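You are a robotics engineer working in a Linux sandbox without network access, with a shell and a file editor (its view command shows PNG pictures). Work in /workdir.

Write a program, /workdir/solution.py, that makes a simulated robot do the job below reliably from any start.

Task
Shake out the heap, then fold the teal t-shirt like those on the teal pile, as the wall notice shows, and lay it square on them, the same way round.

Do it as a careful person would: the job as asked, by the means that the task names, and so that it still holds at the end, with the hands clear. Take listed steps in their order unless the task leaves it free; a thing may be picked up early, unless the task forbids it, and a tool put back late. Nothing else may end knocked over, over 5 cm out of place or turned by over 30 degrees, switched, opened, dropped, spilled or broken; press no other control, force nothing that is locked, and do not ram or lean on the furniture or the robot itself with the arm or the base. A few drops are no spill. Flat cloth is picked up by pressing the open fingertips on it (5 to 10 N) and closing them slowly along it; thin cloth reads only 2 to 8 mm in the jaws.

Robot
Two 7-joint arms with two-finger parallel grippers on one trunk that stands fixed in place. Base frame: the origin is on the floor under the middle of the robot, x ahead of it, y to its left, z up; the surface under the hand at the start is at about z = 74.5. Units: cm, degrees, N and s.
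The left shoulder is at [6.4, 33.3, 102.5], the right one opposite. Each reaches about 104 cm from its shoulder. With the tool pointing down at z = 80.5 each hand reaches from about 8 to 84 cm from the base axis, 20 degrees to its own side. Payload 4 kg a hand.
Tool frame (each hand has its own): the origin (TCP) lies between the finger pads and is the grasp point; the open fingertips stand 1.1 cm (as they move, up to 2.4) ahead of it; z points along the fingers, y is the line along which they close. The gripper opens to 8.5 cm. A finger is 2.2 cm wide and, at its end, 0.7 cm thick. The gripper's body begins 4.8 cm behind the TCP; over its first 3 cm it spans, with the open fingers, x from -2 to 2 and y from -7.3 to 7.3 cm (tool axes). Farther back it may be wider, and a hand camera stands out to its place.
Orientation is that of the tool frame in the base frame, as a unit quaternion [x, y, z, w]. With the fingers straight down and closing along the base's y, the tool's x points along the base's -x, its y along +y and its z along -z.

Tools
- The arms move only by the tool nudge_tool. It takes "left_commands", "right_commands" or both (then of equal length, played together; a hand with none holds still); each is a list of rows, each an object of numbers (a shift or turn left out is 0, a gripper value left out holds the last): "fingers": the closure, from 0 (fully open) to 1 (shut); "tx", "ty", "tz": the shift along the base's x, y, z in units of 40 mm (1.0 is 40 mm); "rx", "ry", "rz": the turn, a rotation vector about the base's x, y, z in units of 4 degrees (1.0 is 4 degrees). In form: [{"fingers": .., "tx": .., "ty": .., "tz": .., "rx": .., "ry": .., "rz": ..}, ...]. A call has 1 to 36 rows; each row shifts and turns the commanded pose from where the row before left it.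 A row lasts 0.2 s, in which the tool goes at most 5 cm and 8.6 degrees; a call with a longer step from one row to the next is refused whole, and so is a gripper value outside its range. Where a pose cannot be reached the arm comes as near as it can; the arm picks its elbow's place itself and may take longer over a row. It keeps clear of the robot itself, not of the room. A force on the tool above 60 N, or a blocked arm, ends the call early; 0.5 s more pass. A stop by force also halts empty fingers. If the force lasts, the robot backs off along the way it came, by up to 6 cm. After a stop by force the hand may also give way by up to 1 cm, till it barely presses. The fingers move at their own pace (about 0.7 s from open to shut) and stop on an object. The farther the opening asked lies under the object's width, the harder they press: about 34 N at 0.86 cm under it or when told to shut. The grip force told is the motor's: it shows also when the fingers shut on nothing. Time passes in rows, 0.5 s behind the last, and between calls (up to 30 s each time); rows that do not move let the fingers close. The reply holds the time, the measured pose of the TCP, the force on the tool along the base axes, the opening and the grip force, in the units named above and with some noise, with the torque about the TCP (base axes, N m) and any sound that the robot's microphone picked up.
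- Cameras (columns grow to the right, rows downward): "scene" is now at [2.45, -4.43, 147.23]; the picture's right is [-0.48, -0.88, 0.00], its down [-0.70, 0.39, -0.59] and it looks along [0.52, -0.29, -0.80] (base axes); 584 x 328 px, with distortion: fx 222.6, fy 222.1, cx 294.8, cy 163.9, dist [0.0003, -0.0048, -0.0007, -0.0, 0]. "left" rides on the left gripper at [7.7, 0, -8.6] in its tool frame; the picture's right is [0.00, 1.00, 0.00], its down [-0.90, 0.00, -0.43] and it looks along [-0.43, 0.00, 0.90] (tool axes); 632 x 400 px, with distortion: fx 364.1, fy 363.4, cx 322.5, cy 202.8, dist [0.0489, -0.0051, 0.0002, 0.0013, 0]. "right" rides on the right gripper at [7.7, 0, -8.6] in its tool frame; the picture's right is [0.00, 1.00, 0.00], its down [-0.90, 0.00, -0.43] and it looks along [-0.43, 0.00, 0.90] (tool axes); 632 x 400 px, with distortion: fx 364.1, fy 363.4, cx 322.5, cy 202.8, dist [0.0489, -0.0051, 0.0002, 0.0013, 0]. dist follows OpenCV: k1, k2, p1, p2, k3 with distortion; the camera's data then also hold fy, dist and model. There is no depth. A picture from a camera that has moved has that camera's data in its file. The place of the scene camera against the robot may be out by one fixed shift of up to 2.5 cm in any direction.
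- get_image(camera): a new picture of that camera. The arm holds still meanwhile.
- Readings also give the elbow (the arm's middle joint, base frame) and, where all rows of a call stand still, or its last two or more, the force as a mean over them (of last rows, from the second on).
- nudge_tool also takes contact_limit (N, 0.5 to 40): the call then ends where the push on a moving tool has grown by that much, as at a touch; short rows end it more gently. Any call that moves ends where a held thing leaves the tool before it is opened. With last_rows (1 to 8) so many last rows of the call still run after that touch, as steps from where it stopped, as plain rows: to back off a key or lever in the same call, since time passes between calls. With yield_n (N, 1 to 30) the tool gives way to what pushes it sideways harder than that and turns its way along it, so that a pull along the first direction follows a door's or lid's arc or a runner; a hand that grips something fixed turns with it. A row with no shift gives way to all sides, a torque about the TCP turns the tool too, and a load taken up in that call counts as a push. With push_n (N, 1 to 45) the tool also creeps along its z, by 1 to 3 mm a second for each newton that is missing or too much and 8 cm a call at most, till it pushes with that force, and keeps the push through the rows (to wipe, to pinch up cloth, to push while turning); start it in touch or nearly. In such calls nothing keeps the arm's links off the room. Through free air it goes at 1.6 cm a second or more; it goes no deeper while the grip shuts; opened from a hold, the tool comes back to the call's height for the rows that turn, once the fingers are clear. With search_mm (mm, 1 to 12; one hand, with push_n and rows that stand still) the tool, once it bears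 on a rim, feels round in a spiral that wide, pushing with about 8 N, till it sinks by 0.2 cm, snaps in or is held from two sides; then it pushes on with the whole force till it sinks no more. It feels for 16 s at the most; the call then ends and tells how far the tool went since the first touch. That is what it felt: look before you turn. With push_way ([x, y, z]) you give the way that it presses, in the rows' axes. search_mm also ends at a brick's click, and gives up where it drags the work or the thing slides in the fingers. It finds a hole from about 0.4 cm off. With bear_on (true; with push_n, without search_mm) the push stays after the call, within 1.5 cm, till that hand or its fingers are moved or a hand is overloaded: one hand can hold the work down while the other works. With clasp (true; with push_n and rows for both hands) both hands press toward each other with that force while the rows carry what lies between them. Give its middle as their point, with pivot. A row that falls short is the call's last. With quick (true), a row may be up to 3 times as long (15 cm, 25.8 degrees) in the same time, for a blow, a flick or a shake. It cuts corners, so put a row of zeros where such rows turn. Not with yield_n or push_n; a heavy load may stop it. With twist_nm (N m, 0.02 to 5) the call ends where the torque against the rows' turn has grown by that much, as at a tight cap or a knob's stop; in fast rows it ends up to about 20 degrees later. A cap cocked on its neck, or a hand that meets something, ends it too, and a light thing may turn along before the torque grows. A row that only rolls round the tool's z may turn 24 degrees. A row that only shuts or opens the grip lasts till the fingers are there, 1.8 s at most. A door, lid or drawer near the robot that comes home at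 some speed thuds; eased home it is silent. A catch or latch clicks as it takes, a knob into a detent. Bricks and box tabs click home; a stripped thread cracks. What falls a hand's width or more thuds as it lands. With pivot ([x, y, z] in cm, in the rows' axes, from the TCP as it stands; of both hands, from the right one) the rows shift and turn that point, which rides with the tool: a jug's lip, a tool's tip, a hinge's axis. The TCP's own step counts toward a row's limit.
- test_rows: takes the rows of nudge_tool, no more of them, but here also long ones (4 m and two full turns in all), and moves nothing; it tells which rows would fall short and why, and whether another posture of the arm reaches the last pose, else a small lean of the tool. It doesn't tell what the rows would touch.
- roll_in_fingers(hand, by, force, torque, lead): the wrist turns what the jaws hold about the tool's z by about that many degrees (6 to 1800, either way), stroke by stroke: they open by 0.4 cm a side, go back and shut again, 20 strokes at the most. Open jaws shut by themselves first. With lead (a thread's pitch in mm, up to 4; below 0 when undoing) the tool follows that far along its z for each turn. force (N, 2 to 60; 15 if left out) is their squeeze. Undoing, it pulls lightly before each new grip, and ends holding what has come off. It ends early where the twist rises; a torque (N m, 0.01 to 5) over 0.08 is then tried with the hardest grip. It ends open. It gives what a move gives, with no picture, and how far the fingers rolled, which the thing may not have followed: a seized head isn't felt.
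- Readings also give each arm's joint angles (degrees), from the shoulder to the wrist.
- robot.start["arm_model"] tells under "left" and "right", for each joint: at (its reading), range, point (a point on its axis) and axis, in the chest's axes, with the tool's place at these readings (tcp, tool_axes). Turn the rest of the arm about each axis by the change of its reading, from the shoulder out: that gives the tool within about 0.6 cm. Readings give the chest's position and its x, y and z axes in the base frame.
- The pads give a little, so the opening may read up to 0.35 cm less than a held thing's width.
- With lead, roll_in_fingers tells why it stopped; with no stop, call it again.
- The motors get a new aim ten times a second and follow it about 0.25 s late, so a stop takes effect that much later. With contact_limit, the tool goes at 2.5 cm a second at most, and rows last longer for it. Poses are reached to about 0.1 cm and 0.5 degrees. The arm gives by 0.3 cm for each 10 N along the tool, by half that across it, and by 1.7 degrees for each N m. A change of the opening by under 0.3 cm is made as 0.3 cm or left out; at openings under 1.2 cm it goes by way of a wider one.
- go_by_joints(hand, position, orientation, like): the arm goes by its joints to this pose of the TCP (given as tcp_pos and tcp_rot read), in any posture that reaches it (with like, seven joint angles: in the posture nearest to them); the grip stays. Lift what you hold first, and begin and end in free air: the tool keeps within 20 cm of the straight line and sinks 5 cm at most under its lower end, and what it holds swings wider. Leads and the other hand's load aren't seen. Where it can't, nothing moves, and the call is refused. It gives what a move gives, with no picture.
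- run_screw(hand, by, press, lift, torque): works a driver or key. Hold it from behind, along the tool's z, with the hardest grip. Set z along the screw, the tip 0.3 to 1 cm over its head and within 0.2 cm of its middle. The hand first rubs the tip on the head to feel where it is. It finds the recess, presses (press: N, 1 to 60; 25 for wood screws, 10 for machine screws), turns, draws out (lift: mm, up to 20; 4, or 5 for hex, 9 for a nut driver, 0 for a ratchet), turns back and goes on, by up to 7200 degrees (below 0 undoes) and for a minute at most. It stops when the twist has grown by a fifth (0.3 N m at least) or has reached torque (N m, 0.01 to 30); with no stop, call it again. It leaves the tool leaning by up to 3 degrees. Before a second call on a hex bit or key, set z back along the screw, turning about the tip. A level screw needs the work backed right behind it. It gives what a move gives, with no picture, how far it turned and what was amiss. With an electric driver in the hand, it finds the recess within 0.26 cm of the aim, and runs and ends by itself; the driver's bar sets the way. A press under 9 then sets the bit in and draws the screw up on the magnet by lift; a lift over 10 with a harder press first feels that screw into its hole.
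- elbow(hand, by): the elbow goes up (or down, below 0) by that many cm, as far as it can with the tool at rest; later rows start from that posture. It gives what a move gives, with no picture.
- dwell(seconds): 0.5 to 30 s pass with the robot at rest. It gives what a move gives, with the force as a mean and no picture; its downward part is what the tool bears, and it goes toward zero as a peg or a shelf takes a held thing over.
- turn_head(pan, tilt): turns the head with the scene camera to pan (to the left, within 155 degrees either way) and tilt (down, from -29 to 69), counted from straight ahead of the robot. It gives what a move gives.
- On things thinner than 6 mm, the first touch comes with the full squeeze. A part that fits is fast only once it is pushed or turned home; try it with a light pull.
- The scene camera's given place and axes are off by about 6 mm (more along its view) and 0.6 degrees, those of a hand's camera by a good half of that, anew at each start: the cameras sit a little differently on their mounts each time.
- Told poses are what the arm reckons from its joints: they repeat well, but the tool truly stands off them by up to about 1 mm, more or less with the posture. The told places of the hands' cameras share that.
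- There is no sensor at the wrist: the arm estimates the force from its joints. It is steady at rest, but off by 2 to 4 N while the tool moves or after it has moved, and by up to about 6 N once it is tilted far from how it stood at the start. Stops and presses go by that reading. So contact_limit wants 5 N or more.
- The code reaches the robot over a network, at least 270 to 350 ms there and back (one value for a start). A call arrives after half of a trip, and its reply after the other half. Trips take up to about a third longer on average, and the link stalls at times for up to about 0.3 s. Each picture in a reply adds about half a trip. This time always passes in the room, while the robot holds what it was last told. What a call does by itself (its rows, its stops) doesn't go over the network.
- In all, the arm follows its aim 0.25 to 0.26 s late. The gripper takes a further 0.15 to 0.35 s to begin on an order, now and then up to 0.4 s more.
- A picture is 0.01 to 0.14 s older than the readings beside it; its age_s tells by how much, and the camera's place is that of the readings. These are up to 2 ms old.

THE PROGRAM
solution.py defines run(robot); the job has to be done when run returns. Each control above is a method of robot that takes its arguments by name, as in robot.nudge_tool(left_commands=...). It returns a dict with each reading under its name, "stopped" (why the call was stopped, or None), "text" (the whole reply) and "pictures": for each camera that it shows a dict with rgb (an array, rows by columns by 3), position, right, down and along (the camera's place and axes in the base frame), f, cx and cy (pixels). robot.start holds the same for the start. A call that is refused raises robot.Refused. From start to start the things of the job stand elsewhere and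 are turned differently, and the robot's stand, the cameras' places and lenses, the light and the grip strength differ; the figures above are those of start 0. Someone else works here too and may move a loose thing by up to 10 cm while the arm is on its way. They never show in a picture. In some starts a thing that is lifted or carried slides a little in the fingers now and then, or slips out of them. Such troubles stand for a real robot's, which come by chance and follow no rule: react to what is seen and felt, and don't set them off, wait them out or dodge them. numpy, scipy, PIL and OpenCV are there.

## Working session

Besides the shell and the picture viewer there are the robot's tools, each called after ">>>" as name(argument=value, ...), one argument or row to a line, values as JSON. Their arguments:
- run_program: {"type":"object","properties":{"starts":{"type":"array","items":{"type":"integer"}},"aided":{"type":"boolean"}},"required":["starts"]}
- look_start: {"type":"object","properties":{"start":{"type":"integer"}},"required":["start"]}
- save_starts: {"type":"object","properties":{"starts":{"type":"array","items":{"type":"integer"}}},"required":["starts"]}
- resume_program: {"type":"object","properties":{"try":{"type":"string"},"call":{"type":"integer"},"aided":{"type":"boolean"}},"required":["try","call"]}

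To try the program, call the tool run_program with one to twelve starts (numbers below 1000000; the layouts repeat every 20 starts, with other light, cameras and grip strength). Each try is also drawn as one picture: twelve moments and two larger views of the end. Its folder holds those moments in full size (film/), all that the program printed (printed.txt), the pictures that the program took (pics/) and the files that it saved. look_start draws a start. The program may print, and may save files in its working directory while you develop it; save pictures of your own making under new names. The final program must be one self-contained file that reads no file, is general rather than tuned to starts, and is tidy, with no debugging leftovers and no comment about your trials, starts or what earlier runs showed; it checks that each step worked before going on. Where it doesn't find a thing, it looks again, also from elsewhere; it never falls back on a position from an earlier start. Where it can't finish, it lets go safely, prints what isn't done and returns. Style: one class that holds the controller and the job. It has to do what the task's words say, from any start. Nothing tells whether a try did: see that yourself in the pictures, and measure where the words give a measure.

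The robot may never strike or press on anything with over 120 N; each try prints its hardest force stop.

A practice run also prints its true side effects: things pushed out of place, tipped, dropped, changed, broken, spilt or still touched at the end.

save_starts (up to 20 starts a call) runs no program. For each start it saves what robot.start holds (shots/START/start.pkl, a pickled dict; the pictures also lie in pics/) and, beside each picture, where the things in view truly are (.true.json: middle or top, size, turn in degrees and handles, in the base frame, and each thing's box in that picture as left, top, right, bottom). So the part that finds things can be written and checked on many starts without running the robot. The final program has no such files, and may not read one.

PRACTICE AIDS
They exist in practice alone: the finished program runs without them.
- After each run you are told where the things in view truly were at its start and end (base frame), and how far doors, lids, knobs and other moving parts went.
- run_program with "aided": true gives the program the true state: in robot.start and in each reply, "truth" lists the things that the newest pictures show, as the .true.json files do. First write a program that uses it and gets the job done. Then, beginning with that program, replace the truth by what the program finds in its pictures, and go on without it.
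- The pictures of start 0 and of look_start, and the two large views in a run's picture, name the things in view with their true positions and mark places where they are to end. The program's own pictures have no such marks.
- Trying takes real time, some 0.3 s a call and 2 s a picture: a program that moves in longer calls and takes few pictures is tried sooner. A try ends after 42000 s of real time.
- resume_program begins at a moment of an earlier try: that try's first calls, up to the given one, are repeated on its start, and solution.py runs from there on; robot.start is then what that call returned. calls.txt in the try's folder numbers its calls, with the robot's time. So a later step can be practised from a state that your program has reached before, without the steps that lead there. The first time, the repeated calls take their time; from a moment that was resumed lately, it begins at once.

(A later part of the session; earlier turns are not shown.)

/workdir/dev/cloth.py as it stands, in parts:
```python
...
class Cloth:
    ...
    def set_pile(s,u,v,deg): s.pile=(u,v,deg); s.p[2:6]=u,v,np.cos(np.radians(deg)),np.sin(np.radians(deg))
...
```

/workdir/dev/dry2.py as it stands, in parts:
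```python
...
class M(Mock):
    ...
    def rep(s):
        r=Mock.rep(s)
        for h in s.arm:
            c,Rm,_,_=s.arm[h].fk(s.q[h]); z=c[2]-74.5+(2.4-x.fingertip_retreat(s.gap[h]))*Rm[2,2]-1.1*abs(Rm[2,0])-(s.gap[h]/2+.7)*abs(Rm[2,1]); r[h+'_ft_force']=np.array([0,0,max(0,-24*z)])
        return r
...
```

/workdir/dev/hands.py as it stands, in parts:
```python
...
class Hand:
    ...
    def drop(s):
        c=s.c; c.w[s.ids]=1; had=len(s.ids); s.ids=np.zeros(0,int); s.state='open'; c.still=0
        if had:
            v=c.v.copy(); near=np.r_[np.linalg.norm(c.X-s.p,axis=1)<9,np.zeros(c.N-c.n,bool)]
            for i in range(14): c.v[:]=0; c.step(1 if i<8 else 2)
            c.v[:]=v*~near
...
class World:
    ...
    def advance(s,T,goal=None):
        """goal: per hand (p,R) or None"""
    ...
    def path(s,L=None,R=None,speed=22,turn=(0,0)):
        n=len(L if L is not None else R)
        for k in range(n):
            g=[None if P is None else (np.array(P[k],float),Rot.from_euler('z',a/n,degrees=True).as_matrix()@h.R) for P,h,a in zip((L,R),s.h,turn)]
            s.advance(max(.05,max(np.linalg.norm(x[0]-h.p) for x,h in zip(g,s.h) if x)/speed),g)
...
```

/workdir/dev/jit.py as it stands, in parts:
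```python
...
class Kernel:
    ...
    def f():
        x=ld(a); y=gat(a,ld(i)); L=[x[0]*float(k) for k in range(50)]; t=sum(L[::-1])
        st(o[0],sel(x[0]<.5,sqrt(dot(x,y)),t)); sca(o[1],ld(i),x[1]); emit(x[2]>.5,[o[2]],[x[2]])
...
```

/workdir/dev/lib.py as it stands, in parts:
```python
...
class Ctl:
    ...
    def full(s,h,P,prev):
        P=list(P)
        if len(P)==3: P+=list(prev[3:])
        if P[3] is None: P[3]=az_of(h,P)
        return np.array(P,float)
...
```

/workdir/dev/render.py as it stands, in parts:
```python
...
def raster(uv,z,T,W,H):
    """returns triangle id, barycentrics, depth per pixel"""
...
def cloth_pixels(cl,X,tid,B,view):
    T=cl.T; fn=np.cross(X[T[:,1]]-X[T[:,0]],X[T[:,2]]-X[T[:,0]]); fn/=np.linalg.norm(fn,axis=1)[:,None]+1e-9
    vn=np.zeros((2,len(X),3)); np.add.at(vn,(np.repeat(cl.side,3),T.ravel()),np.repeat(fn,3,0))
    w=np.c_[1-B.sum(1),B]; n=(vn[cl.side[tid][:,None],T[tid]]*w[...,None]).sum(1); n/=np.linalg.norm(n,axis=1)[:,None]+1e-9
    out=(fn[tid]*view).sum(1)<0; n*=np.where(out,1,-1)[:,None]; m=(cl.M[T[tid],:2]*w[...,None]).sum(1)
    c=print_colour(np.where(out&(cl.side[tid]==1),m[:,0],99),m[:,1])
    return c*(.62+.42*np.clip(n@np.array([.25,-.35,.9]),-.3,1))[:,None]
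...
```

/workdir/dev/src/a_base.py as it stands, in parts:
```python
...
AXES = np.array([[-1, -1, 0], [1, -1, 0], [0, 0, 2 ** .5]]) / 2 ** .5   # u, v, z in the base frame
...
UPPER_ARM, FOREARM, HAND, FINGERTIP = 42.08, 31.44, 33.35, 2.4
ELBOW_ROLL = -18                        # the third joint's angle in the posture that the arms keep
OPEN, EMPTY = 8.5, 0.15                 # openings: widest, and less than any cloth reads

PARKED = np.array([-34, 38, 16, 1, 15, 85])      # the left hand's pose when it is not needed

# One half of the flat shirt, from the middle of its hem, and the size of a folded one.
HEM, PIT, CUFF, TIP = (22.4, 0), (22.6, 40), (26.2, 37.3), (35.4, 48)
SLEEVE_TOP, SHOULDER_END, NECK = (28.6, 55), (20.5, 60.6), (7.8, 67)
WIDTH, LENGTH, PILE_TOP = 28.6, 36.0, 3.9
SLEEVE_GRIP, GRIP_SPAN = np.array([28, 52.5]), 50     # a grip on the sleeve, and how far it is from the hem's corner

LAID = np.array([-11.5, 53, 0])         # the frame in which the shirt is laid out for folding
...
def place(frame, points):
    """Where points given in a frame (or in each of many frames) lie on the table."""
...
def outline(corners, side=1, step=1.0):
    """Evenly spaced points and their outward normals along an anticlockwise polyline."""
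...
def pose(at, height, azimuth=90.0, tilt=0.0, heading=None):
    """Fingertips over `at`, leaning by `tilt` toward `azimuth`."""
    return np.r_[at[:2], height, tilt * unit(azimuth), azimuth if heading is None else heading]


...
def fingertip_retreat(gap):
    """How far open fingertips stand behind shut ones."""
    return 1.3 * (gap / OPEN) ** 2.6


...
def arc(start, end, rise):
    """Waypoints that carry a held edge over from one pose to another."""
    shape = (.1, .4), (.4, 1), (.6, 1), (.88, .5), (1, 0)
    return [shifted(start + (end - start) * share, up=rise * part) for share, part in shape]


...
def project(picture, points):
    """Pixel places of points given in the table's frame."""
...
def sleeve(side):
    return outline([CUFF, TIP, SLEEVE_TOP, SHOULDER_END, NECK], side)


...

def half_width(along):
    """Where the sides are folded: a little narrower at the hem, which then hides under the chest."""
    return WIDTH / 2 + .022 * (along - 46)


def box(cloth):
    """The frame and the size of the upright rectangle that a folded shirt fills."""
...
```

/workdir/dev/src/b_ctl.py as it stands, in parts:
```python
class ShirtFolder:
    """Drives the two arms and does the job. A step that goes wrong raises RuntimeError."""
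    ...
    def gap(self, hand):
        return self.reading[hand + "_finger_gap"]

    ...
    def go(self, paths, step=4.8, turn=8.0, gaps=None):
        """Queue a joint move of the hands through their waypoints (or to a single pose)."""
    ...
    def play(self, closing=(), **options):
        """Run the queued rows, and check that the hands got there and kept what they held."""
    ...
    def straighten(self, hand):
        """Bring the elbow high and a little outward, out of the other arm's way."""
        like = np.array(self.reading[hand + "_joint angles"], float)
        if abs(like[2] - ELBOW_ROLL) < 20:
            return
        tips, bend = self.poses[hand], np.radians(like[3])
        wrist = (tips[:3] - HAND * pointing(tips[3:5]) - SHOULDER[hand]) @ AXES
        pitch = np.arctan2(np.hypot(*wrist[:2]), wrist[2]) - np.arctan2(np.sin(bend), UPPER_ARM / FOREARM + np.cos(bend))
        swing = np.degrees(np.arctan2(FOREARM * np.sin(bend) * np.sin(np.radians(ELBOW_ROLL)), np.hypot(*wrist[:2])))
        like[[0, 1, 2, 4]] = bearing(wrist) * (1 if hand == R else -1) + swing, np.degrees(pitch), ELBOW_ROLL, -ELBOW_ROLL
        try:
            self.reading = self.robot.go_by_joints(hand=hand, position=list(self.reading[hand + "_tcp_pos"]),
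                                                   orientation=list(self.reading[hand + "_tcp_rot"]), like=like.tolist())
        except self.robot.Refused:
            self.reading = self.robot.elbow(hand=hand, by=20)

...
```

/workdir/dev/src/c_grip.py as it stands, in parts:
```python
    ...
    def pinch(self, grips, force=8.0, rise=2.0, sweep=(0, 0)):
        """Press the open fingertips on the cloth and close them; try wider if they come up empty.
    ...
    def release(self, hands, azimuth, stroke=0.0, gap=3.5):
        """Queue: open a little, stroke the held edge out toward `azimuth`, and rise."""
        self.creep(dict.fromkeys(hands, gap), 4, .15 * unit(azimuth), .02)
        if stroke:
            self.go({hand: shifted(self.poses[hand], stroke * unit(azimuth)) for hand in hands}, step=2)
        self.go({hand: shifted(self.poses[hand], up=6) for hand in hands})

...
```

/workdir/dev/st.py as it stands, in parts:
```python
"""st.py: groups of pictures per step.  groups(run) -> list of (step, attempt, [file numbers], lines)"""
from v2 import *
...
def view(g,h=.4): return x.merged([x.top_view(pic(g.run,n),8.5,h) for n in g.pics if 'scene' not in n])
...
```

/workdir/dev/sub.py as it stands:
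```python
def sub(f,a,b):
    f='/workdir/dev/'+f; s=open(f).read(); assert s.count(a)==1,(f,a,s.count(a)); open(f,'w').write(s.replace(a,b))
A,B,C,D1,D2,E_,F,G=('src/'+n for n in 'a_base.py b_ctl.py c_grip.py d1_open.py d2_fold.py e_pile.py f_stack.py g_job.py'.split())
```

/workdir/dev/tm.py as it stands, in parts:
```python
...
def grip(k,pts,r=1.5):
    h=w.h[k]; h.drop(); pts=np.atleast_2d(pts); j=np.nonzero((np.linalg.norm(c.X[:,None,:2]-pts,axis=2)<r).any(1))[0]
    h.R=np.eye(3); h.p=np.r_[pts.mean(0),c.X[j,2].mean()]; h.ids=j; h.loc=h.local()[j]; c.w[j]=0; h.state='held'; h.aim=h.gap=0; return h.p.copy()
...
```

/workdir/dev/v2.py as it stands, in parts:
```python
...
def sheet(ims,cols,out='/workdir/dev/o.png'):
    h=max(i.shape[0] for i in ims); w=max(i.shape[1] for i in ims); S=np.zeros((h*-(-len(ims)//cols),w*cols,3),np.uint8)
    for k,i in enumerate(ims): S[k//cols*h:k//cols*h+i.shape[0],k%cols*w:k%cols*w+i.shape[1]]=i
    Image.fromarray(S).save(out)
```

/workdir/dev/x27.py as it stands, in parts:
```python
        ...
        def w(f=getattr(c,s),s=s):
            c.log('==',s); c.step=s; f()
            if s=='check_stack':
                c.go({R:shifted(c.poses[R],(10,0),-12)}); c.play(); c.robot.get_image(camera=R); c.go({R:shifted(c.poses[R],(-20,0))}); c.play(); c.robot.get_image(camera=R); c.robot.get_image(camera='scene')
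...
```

```bash
cd /workdir/dev; rm -rf src_027; cp -r src src_027; cat > loc.py <<'E'
"""local robot = mock arms + my cloth model.  S=Sim(srcdir, overrides); S.c = ShirtFolder"""
import sys,os,glob,types,time,pickle
sys.path.insert(0,'/workdir/dev')
import cloth as CL, hands as HS, render as RD, mock as MK
import numpy as np, cv2
from scipy.spatial.transform import Rotation as Rot
np.set_printoptions(precision=1,suppress=True,linewidth=170)
PAT=dict(hem=(25,0),pit=(25.3,40),cuff=(30,38.8),tip=(37,50.5),sh=(22.5,61),neck=(7.5,65.7))
class Robot(MK.Mock):
    def __init__(s,x,n=0,**kw):
        super().__init__(n); s.x=x; s.w=HS.World(H=PAT,**{**dict(Lb=1.55,mu_c=.8,mu_t=.45),**kw}); s.c=s.w.c; s.c.set_pile(65.7,76.2,-4); s.H=dict(zip(('left','right'),s.w.h)); s.film=None; s.verbose=True
        s.sync()
    def tab(s,p,R): return s.x.AXES@(p-s.x.ORIGIN),s.x.AXES@R
    def sync(s):
        for h in s.arm: s.H[h].p,s.H[h].R=s.tab(*s.arm[h].fk(s.q[h])[:2])
    def rep(s):
        for h in s.arm: s.gap[h]=0 if s.H[h].read<.01 else min(s.H[h].read,.9) if s.H[h].state=='held' else s.H[h].read
        r=super().rep()
        for h in s.arm:
            c,Rm,_,_=s.arm[h].fk(s.q[h]); z=c[2]-74.5+(2.4-s.x.fingertip_retreat(s.gap[h]))*Rm[2,2]-1.1*abs(Rm[2,0])-(s.gap[h]/2+.7)*abs(Rm[2,1]); r[h+'_ft_force']=np.array([0,0,9. if z<1 else 0])
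        return r
    def nudge_tool(s,left_commands=None,right_commands=None,quick=False,**kw):
        C={h:r for h,r in (('left',left_commands),('right',right_commands)) if r}; n=len(next(iter(C.values()))); cur={h:s.arm[h].fk(s.q[h])[:2] for h in C}
        for i in range(n):
            for h in C:
                r=C[h][i]; p,R=cur[h]
                cur[h]=p+4*np.array([r[k] for k in('tx','ty','tz')]),Rot.from_rotvec(np.radians(4*np.array([r[k] for k in('rx','ry','rz')]))).as_matrix()@R
                if 'fingers' in r: s.H[h].aim=8.5*(1-r['fingers'])
            s.w.advance(.22,[s.tab(*cur[h]) if h in C else None for h in ('left','right')])
            if s.film is not None and any(len(h.ids) for h in s.w.h): s.film.append(s.c.X.copy())
        s.w.advance(.6); r=super().nudge_tool(left_commands,right_commands,quick)
        if s.verbose and (r['text'] or s.clear[0]<11): print('  ',r['text'].strip(),'clear',s.clear)
        return r
    def elbow(s,hand,by): return s.rep()
    def get_image(s,camera):
        x=s.x; p=dict(s.start['pictures'][camera]); c,Rm,_,_=s.arm[camera].fk(s.q[camera])
        p.update(position=c+Rm@[7.7,0,-8.6],right=Rm@[0,1,0],down=Rm@[-.903,0,-.43],along=Rm@[-.43,0,.903])
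        im=np.full(p['rgb'].shape,(150,160,158),np.uint8); Hh,W=im.shape[:2]
        poly=x.place(s.c.pile,np.array([(-1,-1),(1,-1),(1,1),(-1,1)])*[14.3,18.3]); P=x.outline(np.r_[poly,poly[:1]])[0]
        cv2.fillPoly(im,[(np.stack(x.project(p,np.c_[P,0*P[:,0]+3.3]),1).clip(-3e3,3e3)*8).astype(np.int32)],(40,110,115),shift=3)
        X=s.c.X.astype(float); al=x.AXES@p['along']; z=(X-x.AXES@(p['position']-x.ORIGIN))@al
        tid,B,D=RD.raster(np.stack(x.project(p,X),1),z,s.c.T,W,Hh); m=tid>=0; im=im.reshape(-1,3); im[m]=RD.cloth_pixels(s.c,X,tid[m],B[m],al).clip(0,255)
        p['rgb']=im.reshape(Hh,W,3); return {'pictures':{camera:p}}
class Sim:
    def __init__(s,src='src',over={},n=0,extra='',**kw):
        s.x=x=types.ModuleType('x'); exec(''.join(open(f).read() for f in sorted(glob.glob(f'/workdir/dev/{src}/[a-y]*_*.py')))+extra,x.__dict__); x.__dict__.update(over)
        s.r=Robot(x,n,**kw); s.cl=s.r.c; s.f=x.ShirtFolder(s.r); s.f.pile=np.array(s.cl.pile,float); s.ims=[]
    def flat(s,u,v,turn,up=False):
        m=s.x.place([u,v,turn],[0,32]); s.cl.flat(*m,turn+90,up); s.r.w.advance(.4)
    def snap(s,tag='',box=(-50,40,40,122),sc=3.6,el=90,X=None):
        im=np.ascontiguousarray(RD.view(s.cl,X,box=box,s=sc,el=el)); cv2.putText(im,f'{tag} {(s.cl.X if X is None else X)[:,2].max():.1f}',(3,12),0,.4,(0,0,255),1)
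        for u in range(-40,41,10): cv2.line(im,(int((u-box[0])*sc),im.shape[0]-8),(int((u-box[0])*sc),im.shape[0]),(0,0,0))
        s.ims.append(im); return im
    def do(s,*steps,snap=True):
        for st in steps:
            t=time.time(); getattr(s.f,st)(); s.f.play(); print(st,f'{time.time()-t:.0f}s',flush=True)
            if snap: s.snap(st)
    def at(s,*P): return np.array([s.r.w.at(*p) for p in P])
    def save(s,k): pickle.dump((s.cl.X.copy(),s.cl.pile),open(f'/tmp/{k}.pkl','wb'))
    def load(s,k):
        X,p=pickle.load(open(f'/tmp/{k}.pkl','rb')); s.put(X); s.cl.set_pile(*p); s.f.pile=np.array(p,float)
    def put(s,X):
        for h in s.r.w.h: h.drop()
        s.cl.x[:,:s.cl.n]=X.T; s.cl.v[:]=0; s.cl.stamp+=5; s.cl.still=0; s.r.w.advance(.1)
    def side(s,tag='',X=None):
        """view from the left (v to the right), for hanging shapes"""
        X=np.array(s.cl.X if X is None else X,float); Y=np.c_[X[:,1]-80,X[:,2]+45,-X[:,0]+60]; p=s.cl.pile; s.cl.pile=(300,0,0); im=s.snap(tag,X=Y); s.cl.pile=p; return im
E
cat > l1.py <<'E'
from loc import *
V=dict(SIDE_Z=(2.2,3.),SIDE_STROKE=4.5,SIDE_OPEN=2.2,TIP_BITE=.9,HEM_END=73,HEM_HEIGHT=7,HEM_STROKE=2.5,HEM_OPEN=3)
S=Sim('src_027',V,Lb=float(sys.argv[1])); S.flat(2,51,-7); S.snap(); S.do('lay_face_down'); print(S.at((25,0),(-25,0),(37,50.5),(-37,50.5),(0,64)))
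try: S.do('fold_right_side','fold_hem')
except RuntimeError as e: print(e)
RD.sheet(S.ims,4,f'o{sys.argv[2]}.png')
E
export OMP_NUM_THREADS=1 OPENBLAS_NUM_THREADS=1; (time python3 l1.py 1.5 1) 2>&1 | tail -20 & python3 l1.py 1.9 2 2>&1 | tail -20; wait; python3 -c "
import cv2,numpy as np; cv2.imwrite('o.png',np.vstack([cv2.imread(f'o{k}.png') for k in (1,2)]))"
```

```text
    clear (9.7, 2.7, 0.7, 3)
lay_face_down 17s
[[-13.   54.    2.3]
 [ 13.3  51.    0.2]
 [-22.1 106.7   1.6]
 [ 26.9 101.8   0.1]
 [-10.3 114.7   0.1]]
    clear (9.1, 1.9, 0.2, 12)
    clear (9.0, 1.9, 0.2, 5)
    clear (9.8, 1.9, 0.2, 0)
fold_right_side 20s
fold_hem 32s

real	1m10.995s
user	1m9.964s
sys	0m0.287s
    clear (9.7, 2.7, 0.7, 3)
lay_face_down 22s
[[-12.5  53.8   2.3]
 [ 13.3  51.    0.2]
 [-20.7 105.9   1.2]
 [ 27.1 101.7   0.1]
 [-10.1 114.6   0.1]]
    clear (9.2, 1.9, 0.2, 12)
    clear (9.1, 1.9, 0.2, 5)
    clear (9.9, 1.9, 0.2, 0)
fold_right_side 20s
fold_hem 30s
```

View /workdir/dev/o.png

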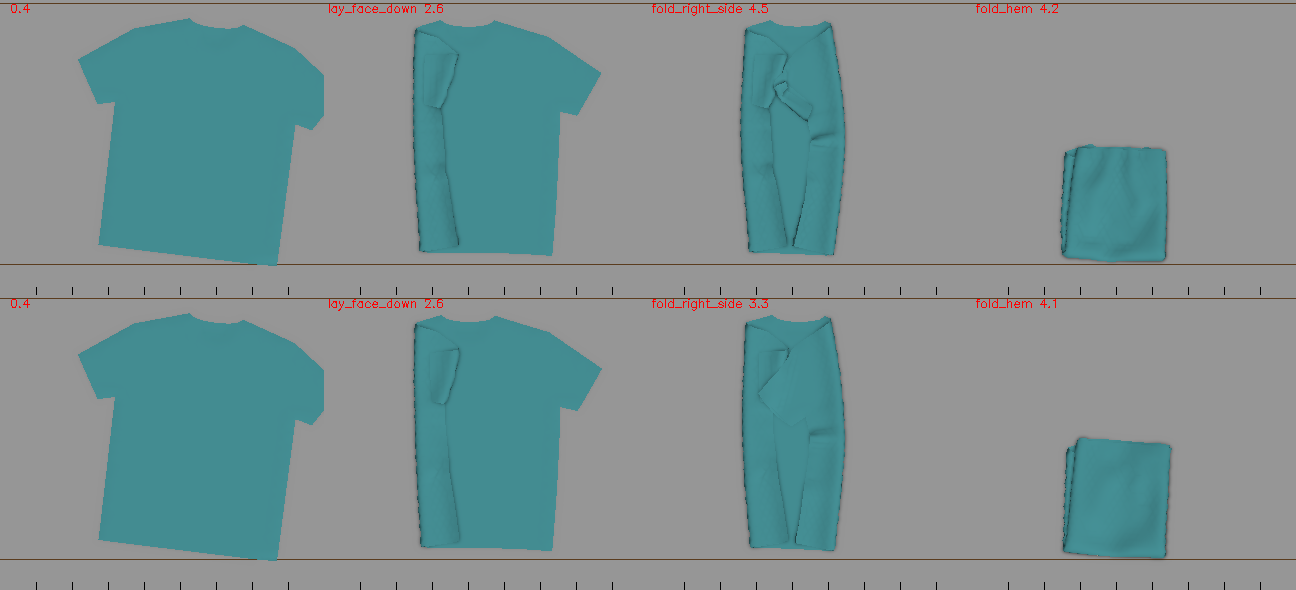

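```bash
cd /workdir/dev; cat sub.py
python3 - <<'E'
from sub import *
sub(A,'''HEM, PIT, CUFF, TIP = (22.4, 0), (22.6, 40), (26.2, 37.3), (35.4, 48)
SLEEVE_TOP, SHOULDER_END, NECK = (28.6, 55), (20.5, 60.6), (7.8, 67)
WIDTH, LENGTH, PILE_TOP = 28.6, 36.0, 3.9
SLEEVE_GRIP, GRIP_SPAN = np.array([28, 52.5]), 50     # a grip on the sleeve, and how far it is from the hem's corner
''','''HEM, PIT, CUFF, TIP = (25, 0), (25.3, 40), (30, 38.8), (37, 50.5)
SLEEVE_TOP, SHOULDER_END, NECK, NAPE = (30, 56.3), (20.5, 61.2), (7.4, 65.8), (2.5, 64.1)
WIDTH, LENGTH, PILE_TOP = 28.6, 36.0, 3.9
''')
sub(A,'''    return outline([CUFF, TIP, SLEEVE_TOP, SHOULDER_END, NECK], side)''','''    """The outline of one sleeve, on to beyond the neck."""
    beyond = np.array([NAPE, NECK, np.add(NECK, SHOULDER_END) / 2]) * [-1, 1]
    return outline([CUFF, TIP, SLEEVE_TOP, SHOULDER_END, NECK, NAPE, *beyond], side)''')
sub(A,'''def half_width(along):
    """Where the sides are folded: a little narrower at the hem, which then hides under the chest."""
    return WIDTH / 2 + .022 * (along - 46)


''','')
sub(A,'ELBOW_ROLL = -18                        #','ELBOW_ROLL = {L: -8, R: -18}            #')
sub(A,'PARKED = np.array([-34, 38, 16, 1, 15, 85])','PARKED = np.array([-28, 38, 16, 1, 15, 85])')
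sub(B,'''        if abs(like[2] - ELBOW_ROLL) < 20:
            return''','''        roll = ELBOW_ROLL[hand]
        if abs(like[2] - roll) < (12 if hand == L else 20):
            return''')
sub(B,'np.radians(ELBOW_ROLL))','np.radians(roll))'); sub(B,'np.degrees(pitch), ELBOW_ROLL, -ELBOW_ROLL','np.degrees(pitch), roll, -roll')
E
cat > l2.py <<'E'
# free-standing study: lay + direct left fold with different sleeve grips
from loc import *
def study(grip,closing,gap,span,dz,far,end,Lb=1.7,tag=''):
    S=Sim(Lb=Lb); x=S.x; f=S.f; L,R=x.L,x.R; F=np.array([2,51,-7.]); S.flat(*F); pose=x.pose
    f.go({R:pose((-12,90),30,95,30),L:x.PARKED}); f.play()
    f.pinch({L:dict(at=x.place(F,[-23.9,2.5]),closing=F[2],gap=4.5,pitch=10),R:dict(at=x.place(F,grip),closing=F[2]+closing,gap=gap,pitch=10)})
    u,v=-9,53
    left=[pose((u+2,v+3),25,80,30),pose((u+16,v+3),52,72,50),pose((u+28,v+3),60,66,55),pose((u+27,v+3.5),46,68,45),pose((u-9,v+3),9,85,20),pose((u-19.5,v+3),3.5,90,20)]
    e=-grip[0]-29
    right=[pose((u-1-e,0),30,100,45),pose((u+19,0),60+e,92,65),pose((u+45,0),68+e+dz,85,70),pose((u+29,0),53+e+dz,88,55),pose((u-11,0),13+e,100,45),pose((u+far[0],0),far[1],112,50)]
    for a,b in zip(left,right): b[1]=a[1]+np.sqrt(span**2-(b[0]-a[0])**2-(b[2]-a[2])**2)
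    f.go({L:left[:3],R:right[:3]}); f.play(); S.side(tag)
    f.go({L:left[3:],R:right[3:]}); f.play(); S.snap()
    ends={L:pose((u-11,v+3),2,90,15),R:pose((u+end,v+3+np.sqrt(span**2-(end+11)**2)),2.6,98,40)}
    f.go({L:x.arc(f.poses[L],ends[L],2),R:x.arc(f.poses[R],ends[R],4)},step=3.5); f.release((L,R),0,stroke=4,gap=2.2); f.play(); S.snap()
    print(tag,S.at((25,0),(-25,0),(37,50.5),(-37,50.5),(0,64)).tolist().__repr__()[:0],S.at((25,0),(-25,0),(37,50.5),(-37,50.5),(0,64)).round(1).tolist()); return S.ims
if sys.argv[1]=='1': ims=study((-29,54.5),10,5.5,52.5,0,(-25.8,5.5),-4.9,tag='29')+study((-24,57),10,5.5,54.8,0,(-21,5),-10,tag='24')
else: ims=study((-32.5,52),10,5.5,50.8,0,(-28,7),-1.5,tag='32')+study((-36,50.3),0,4.5,49.8,0,(-29,10),2,tag='tip')
RD.sheet(ims,3,f'o{sys.argv[1]}.png')
E
cat > par.sh <<'E'
#!/bin/bash
# par.sh script : runs script 1 and script 2, stacks o1/o2
export OMP_NUM_THREADS=1 OPENBLAS_NUM_THREADS=1; s=$1; shift; rm -f o1.png o2.png
python3 $s 1 "$@" > /tmp/p1.txt 2>&1 & python3 $s 2 "$@" > /tmp/p2.txt 2>&1; wait; tail -n 40 /tmp/p1.txt /tmp/p2.txt
python3 -c "
import cv2,numpy as np
a=[i for i in (cv2.imread(f'o{k}.png') for k in (1,2)) if i is not None]; w=max(i.shape[1] for i in a)
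cv2.imwrite('o.png',np.vstack([np.pad(i,((0,0),(0,w-i.shape[1]),(0,0))) for i in a]))"
E
chmod +x par.sh; ./par.sh l2.py
```

```text
def sub(f,a,b):
    f='/workdir/dev/'+f; s=open(f).read(); assert s.count(a)==1,(f,a,s.count(a)); open(f,'w').write(s.replace(a,b))
A,B,C,D1,D2,E_,F,G=('src/'+n for n in 'a_base.py b_ctl.py c_grip.py d1_open.py d2_fold.py e_pile.py f_stack.py g_job.py'.split())
==> /tmp/p1.txt <==
    clear (7.9, 2.8, 0.7, 3)
29  [[-14.9, 53.0, 2.0], [17.9, 53.9, 0.2], [-17.7, 107.0, 1.1], [28.1, 104.9, 0.1], [-9.4, 116.5, 0.1]]
    clear (7.6, 2.8, 0.7, 3)
24  [[-14.2, 54.0, 2.1], [17.8, 54.3, 0.2], [-29.8, 104.2, 0.1], [28.1, 105.3, 0.1], [-9.5, 116.9, 0.1]]

==> /tmp/p2.txt <==
    clear (7.9, 2.7, 0.7, 4)
32  [[-14.7, 53.2, 2.2], [17.7, 53.2, 0.2], [-12.0, 107.4, 0.9], [28.9, 103.8, 0.1], [-8.4, 116.3, 0.1]]
    clear (10.9, 2.2, 1.1, 5)
    clear (8.2, 2.7, 0.7, 4)
tip  [[-14.6, 52.6, 1.9], [17.6, 51.5, 0.2], [-1.3, 102.2, 0.7], [30.6, 101.5, 0.1], [-6.1, 115.6, 0.1]]
```

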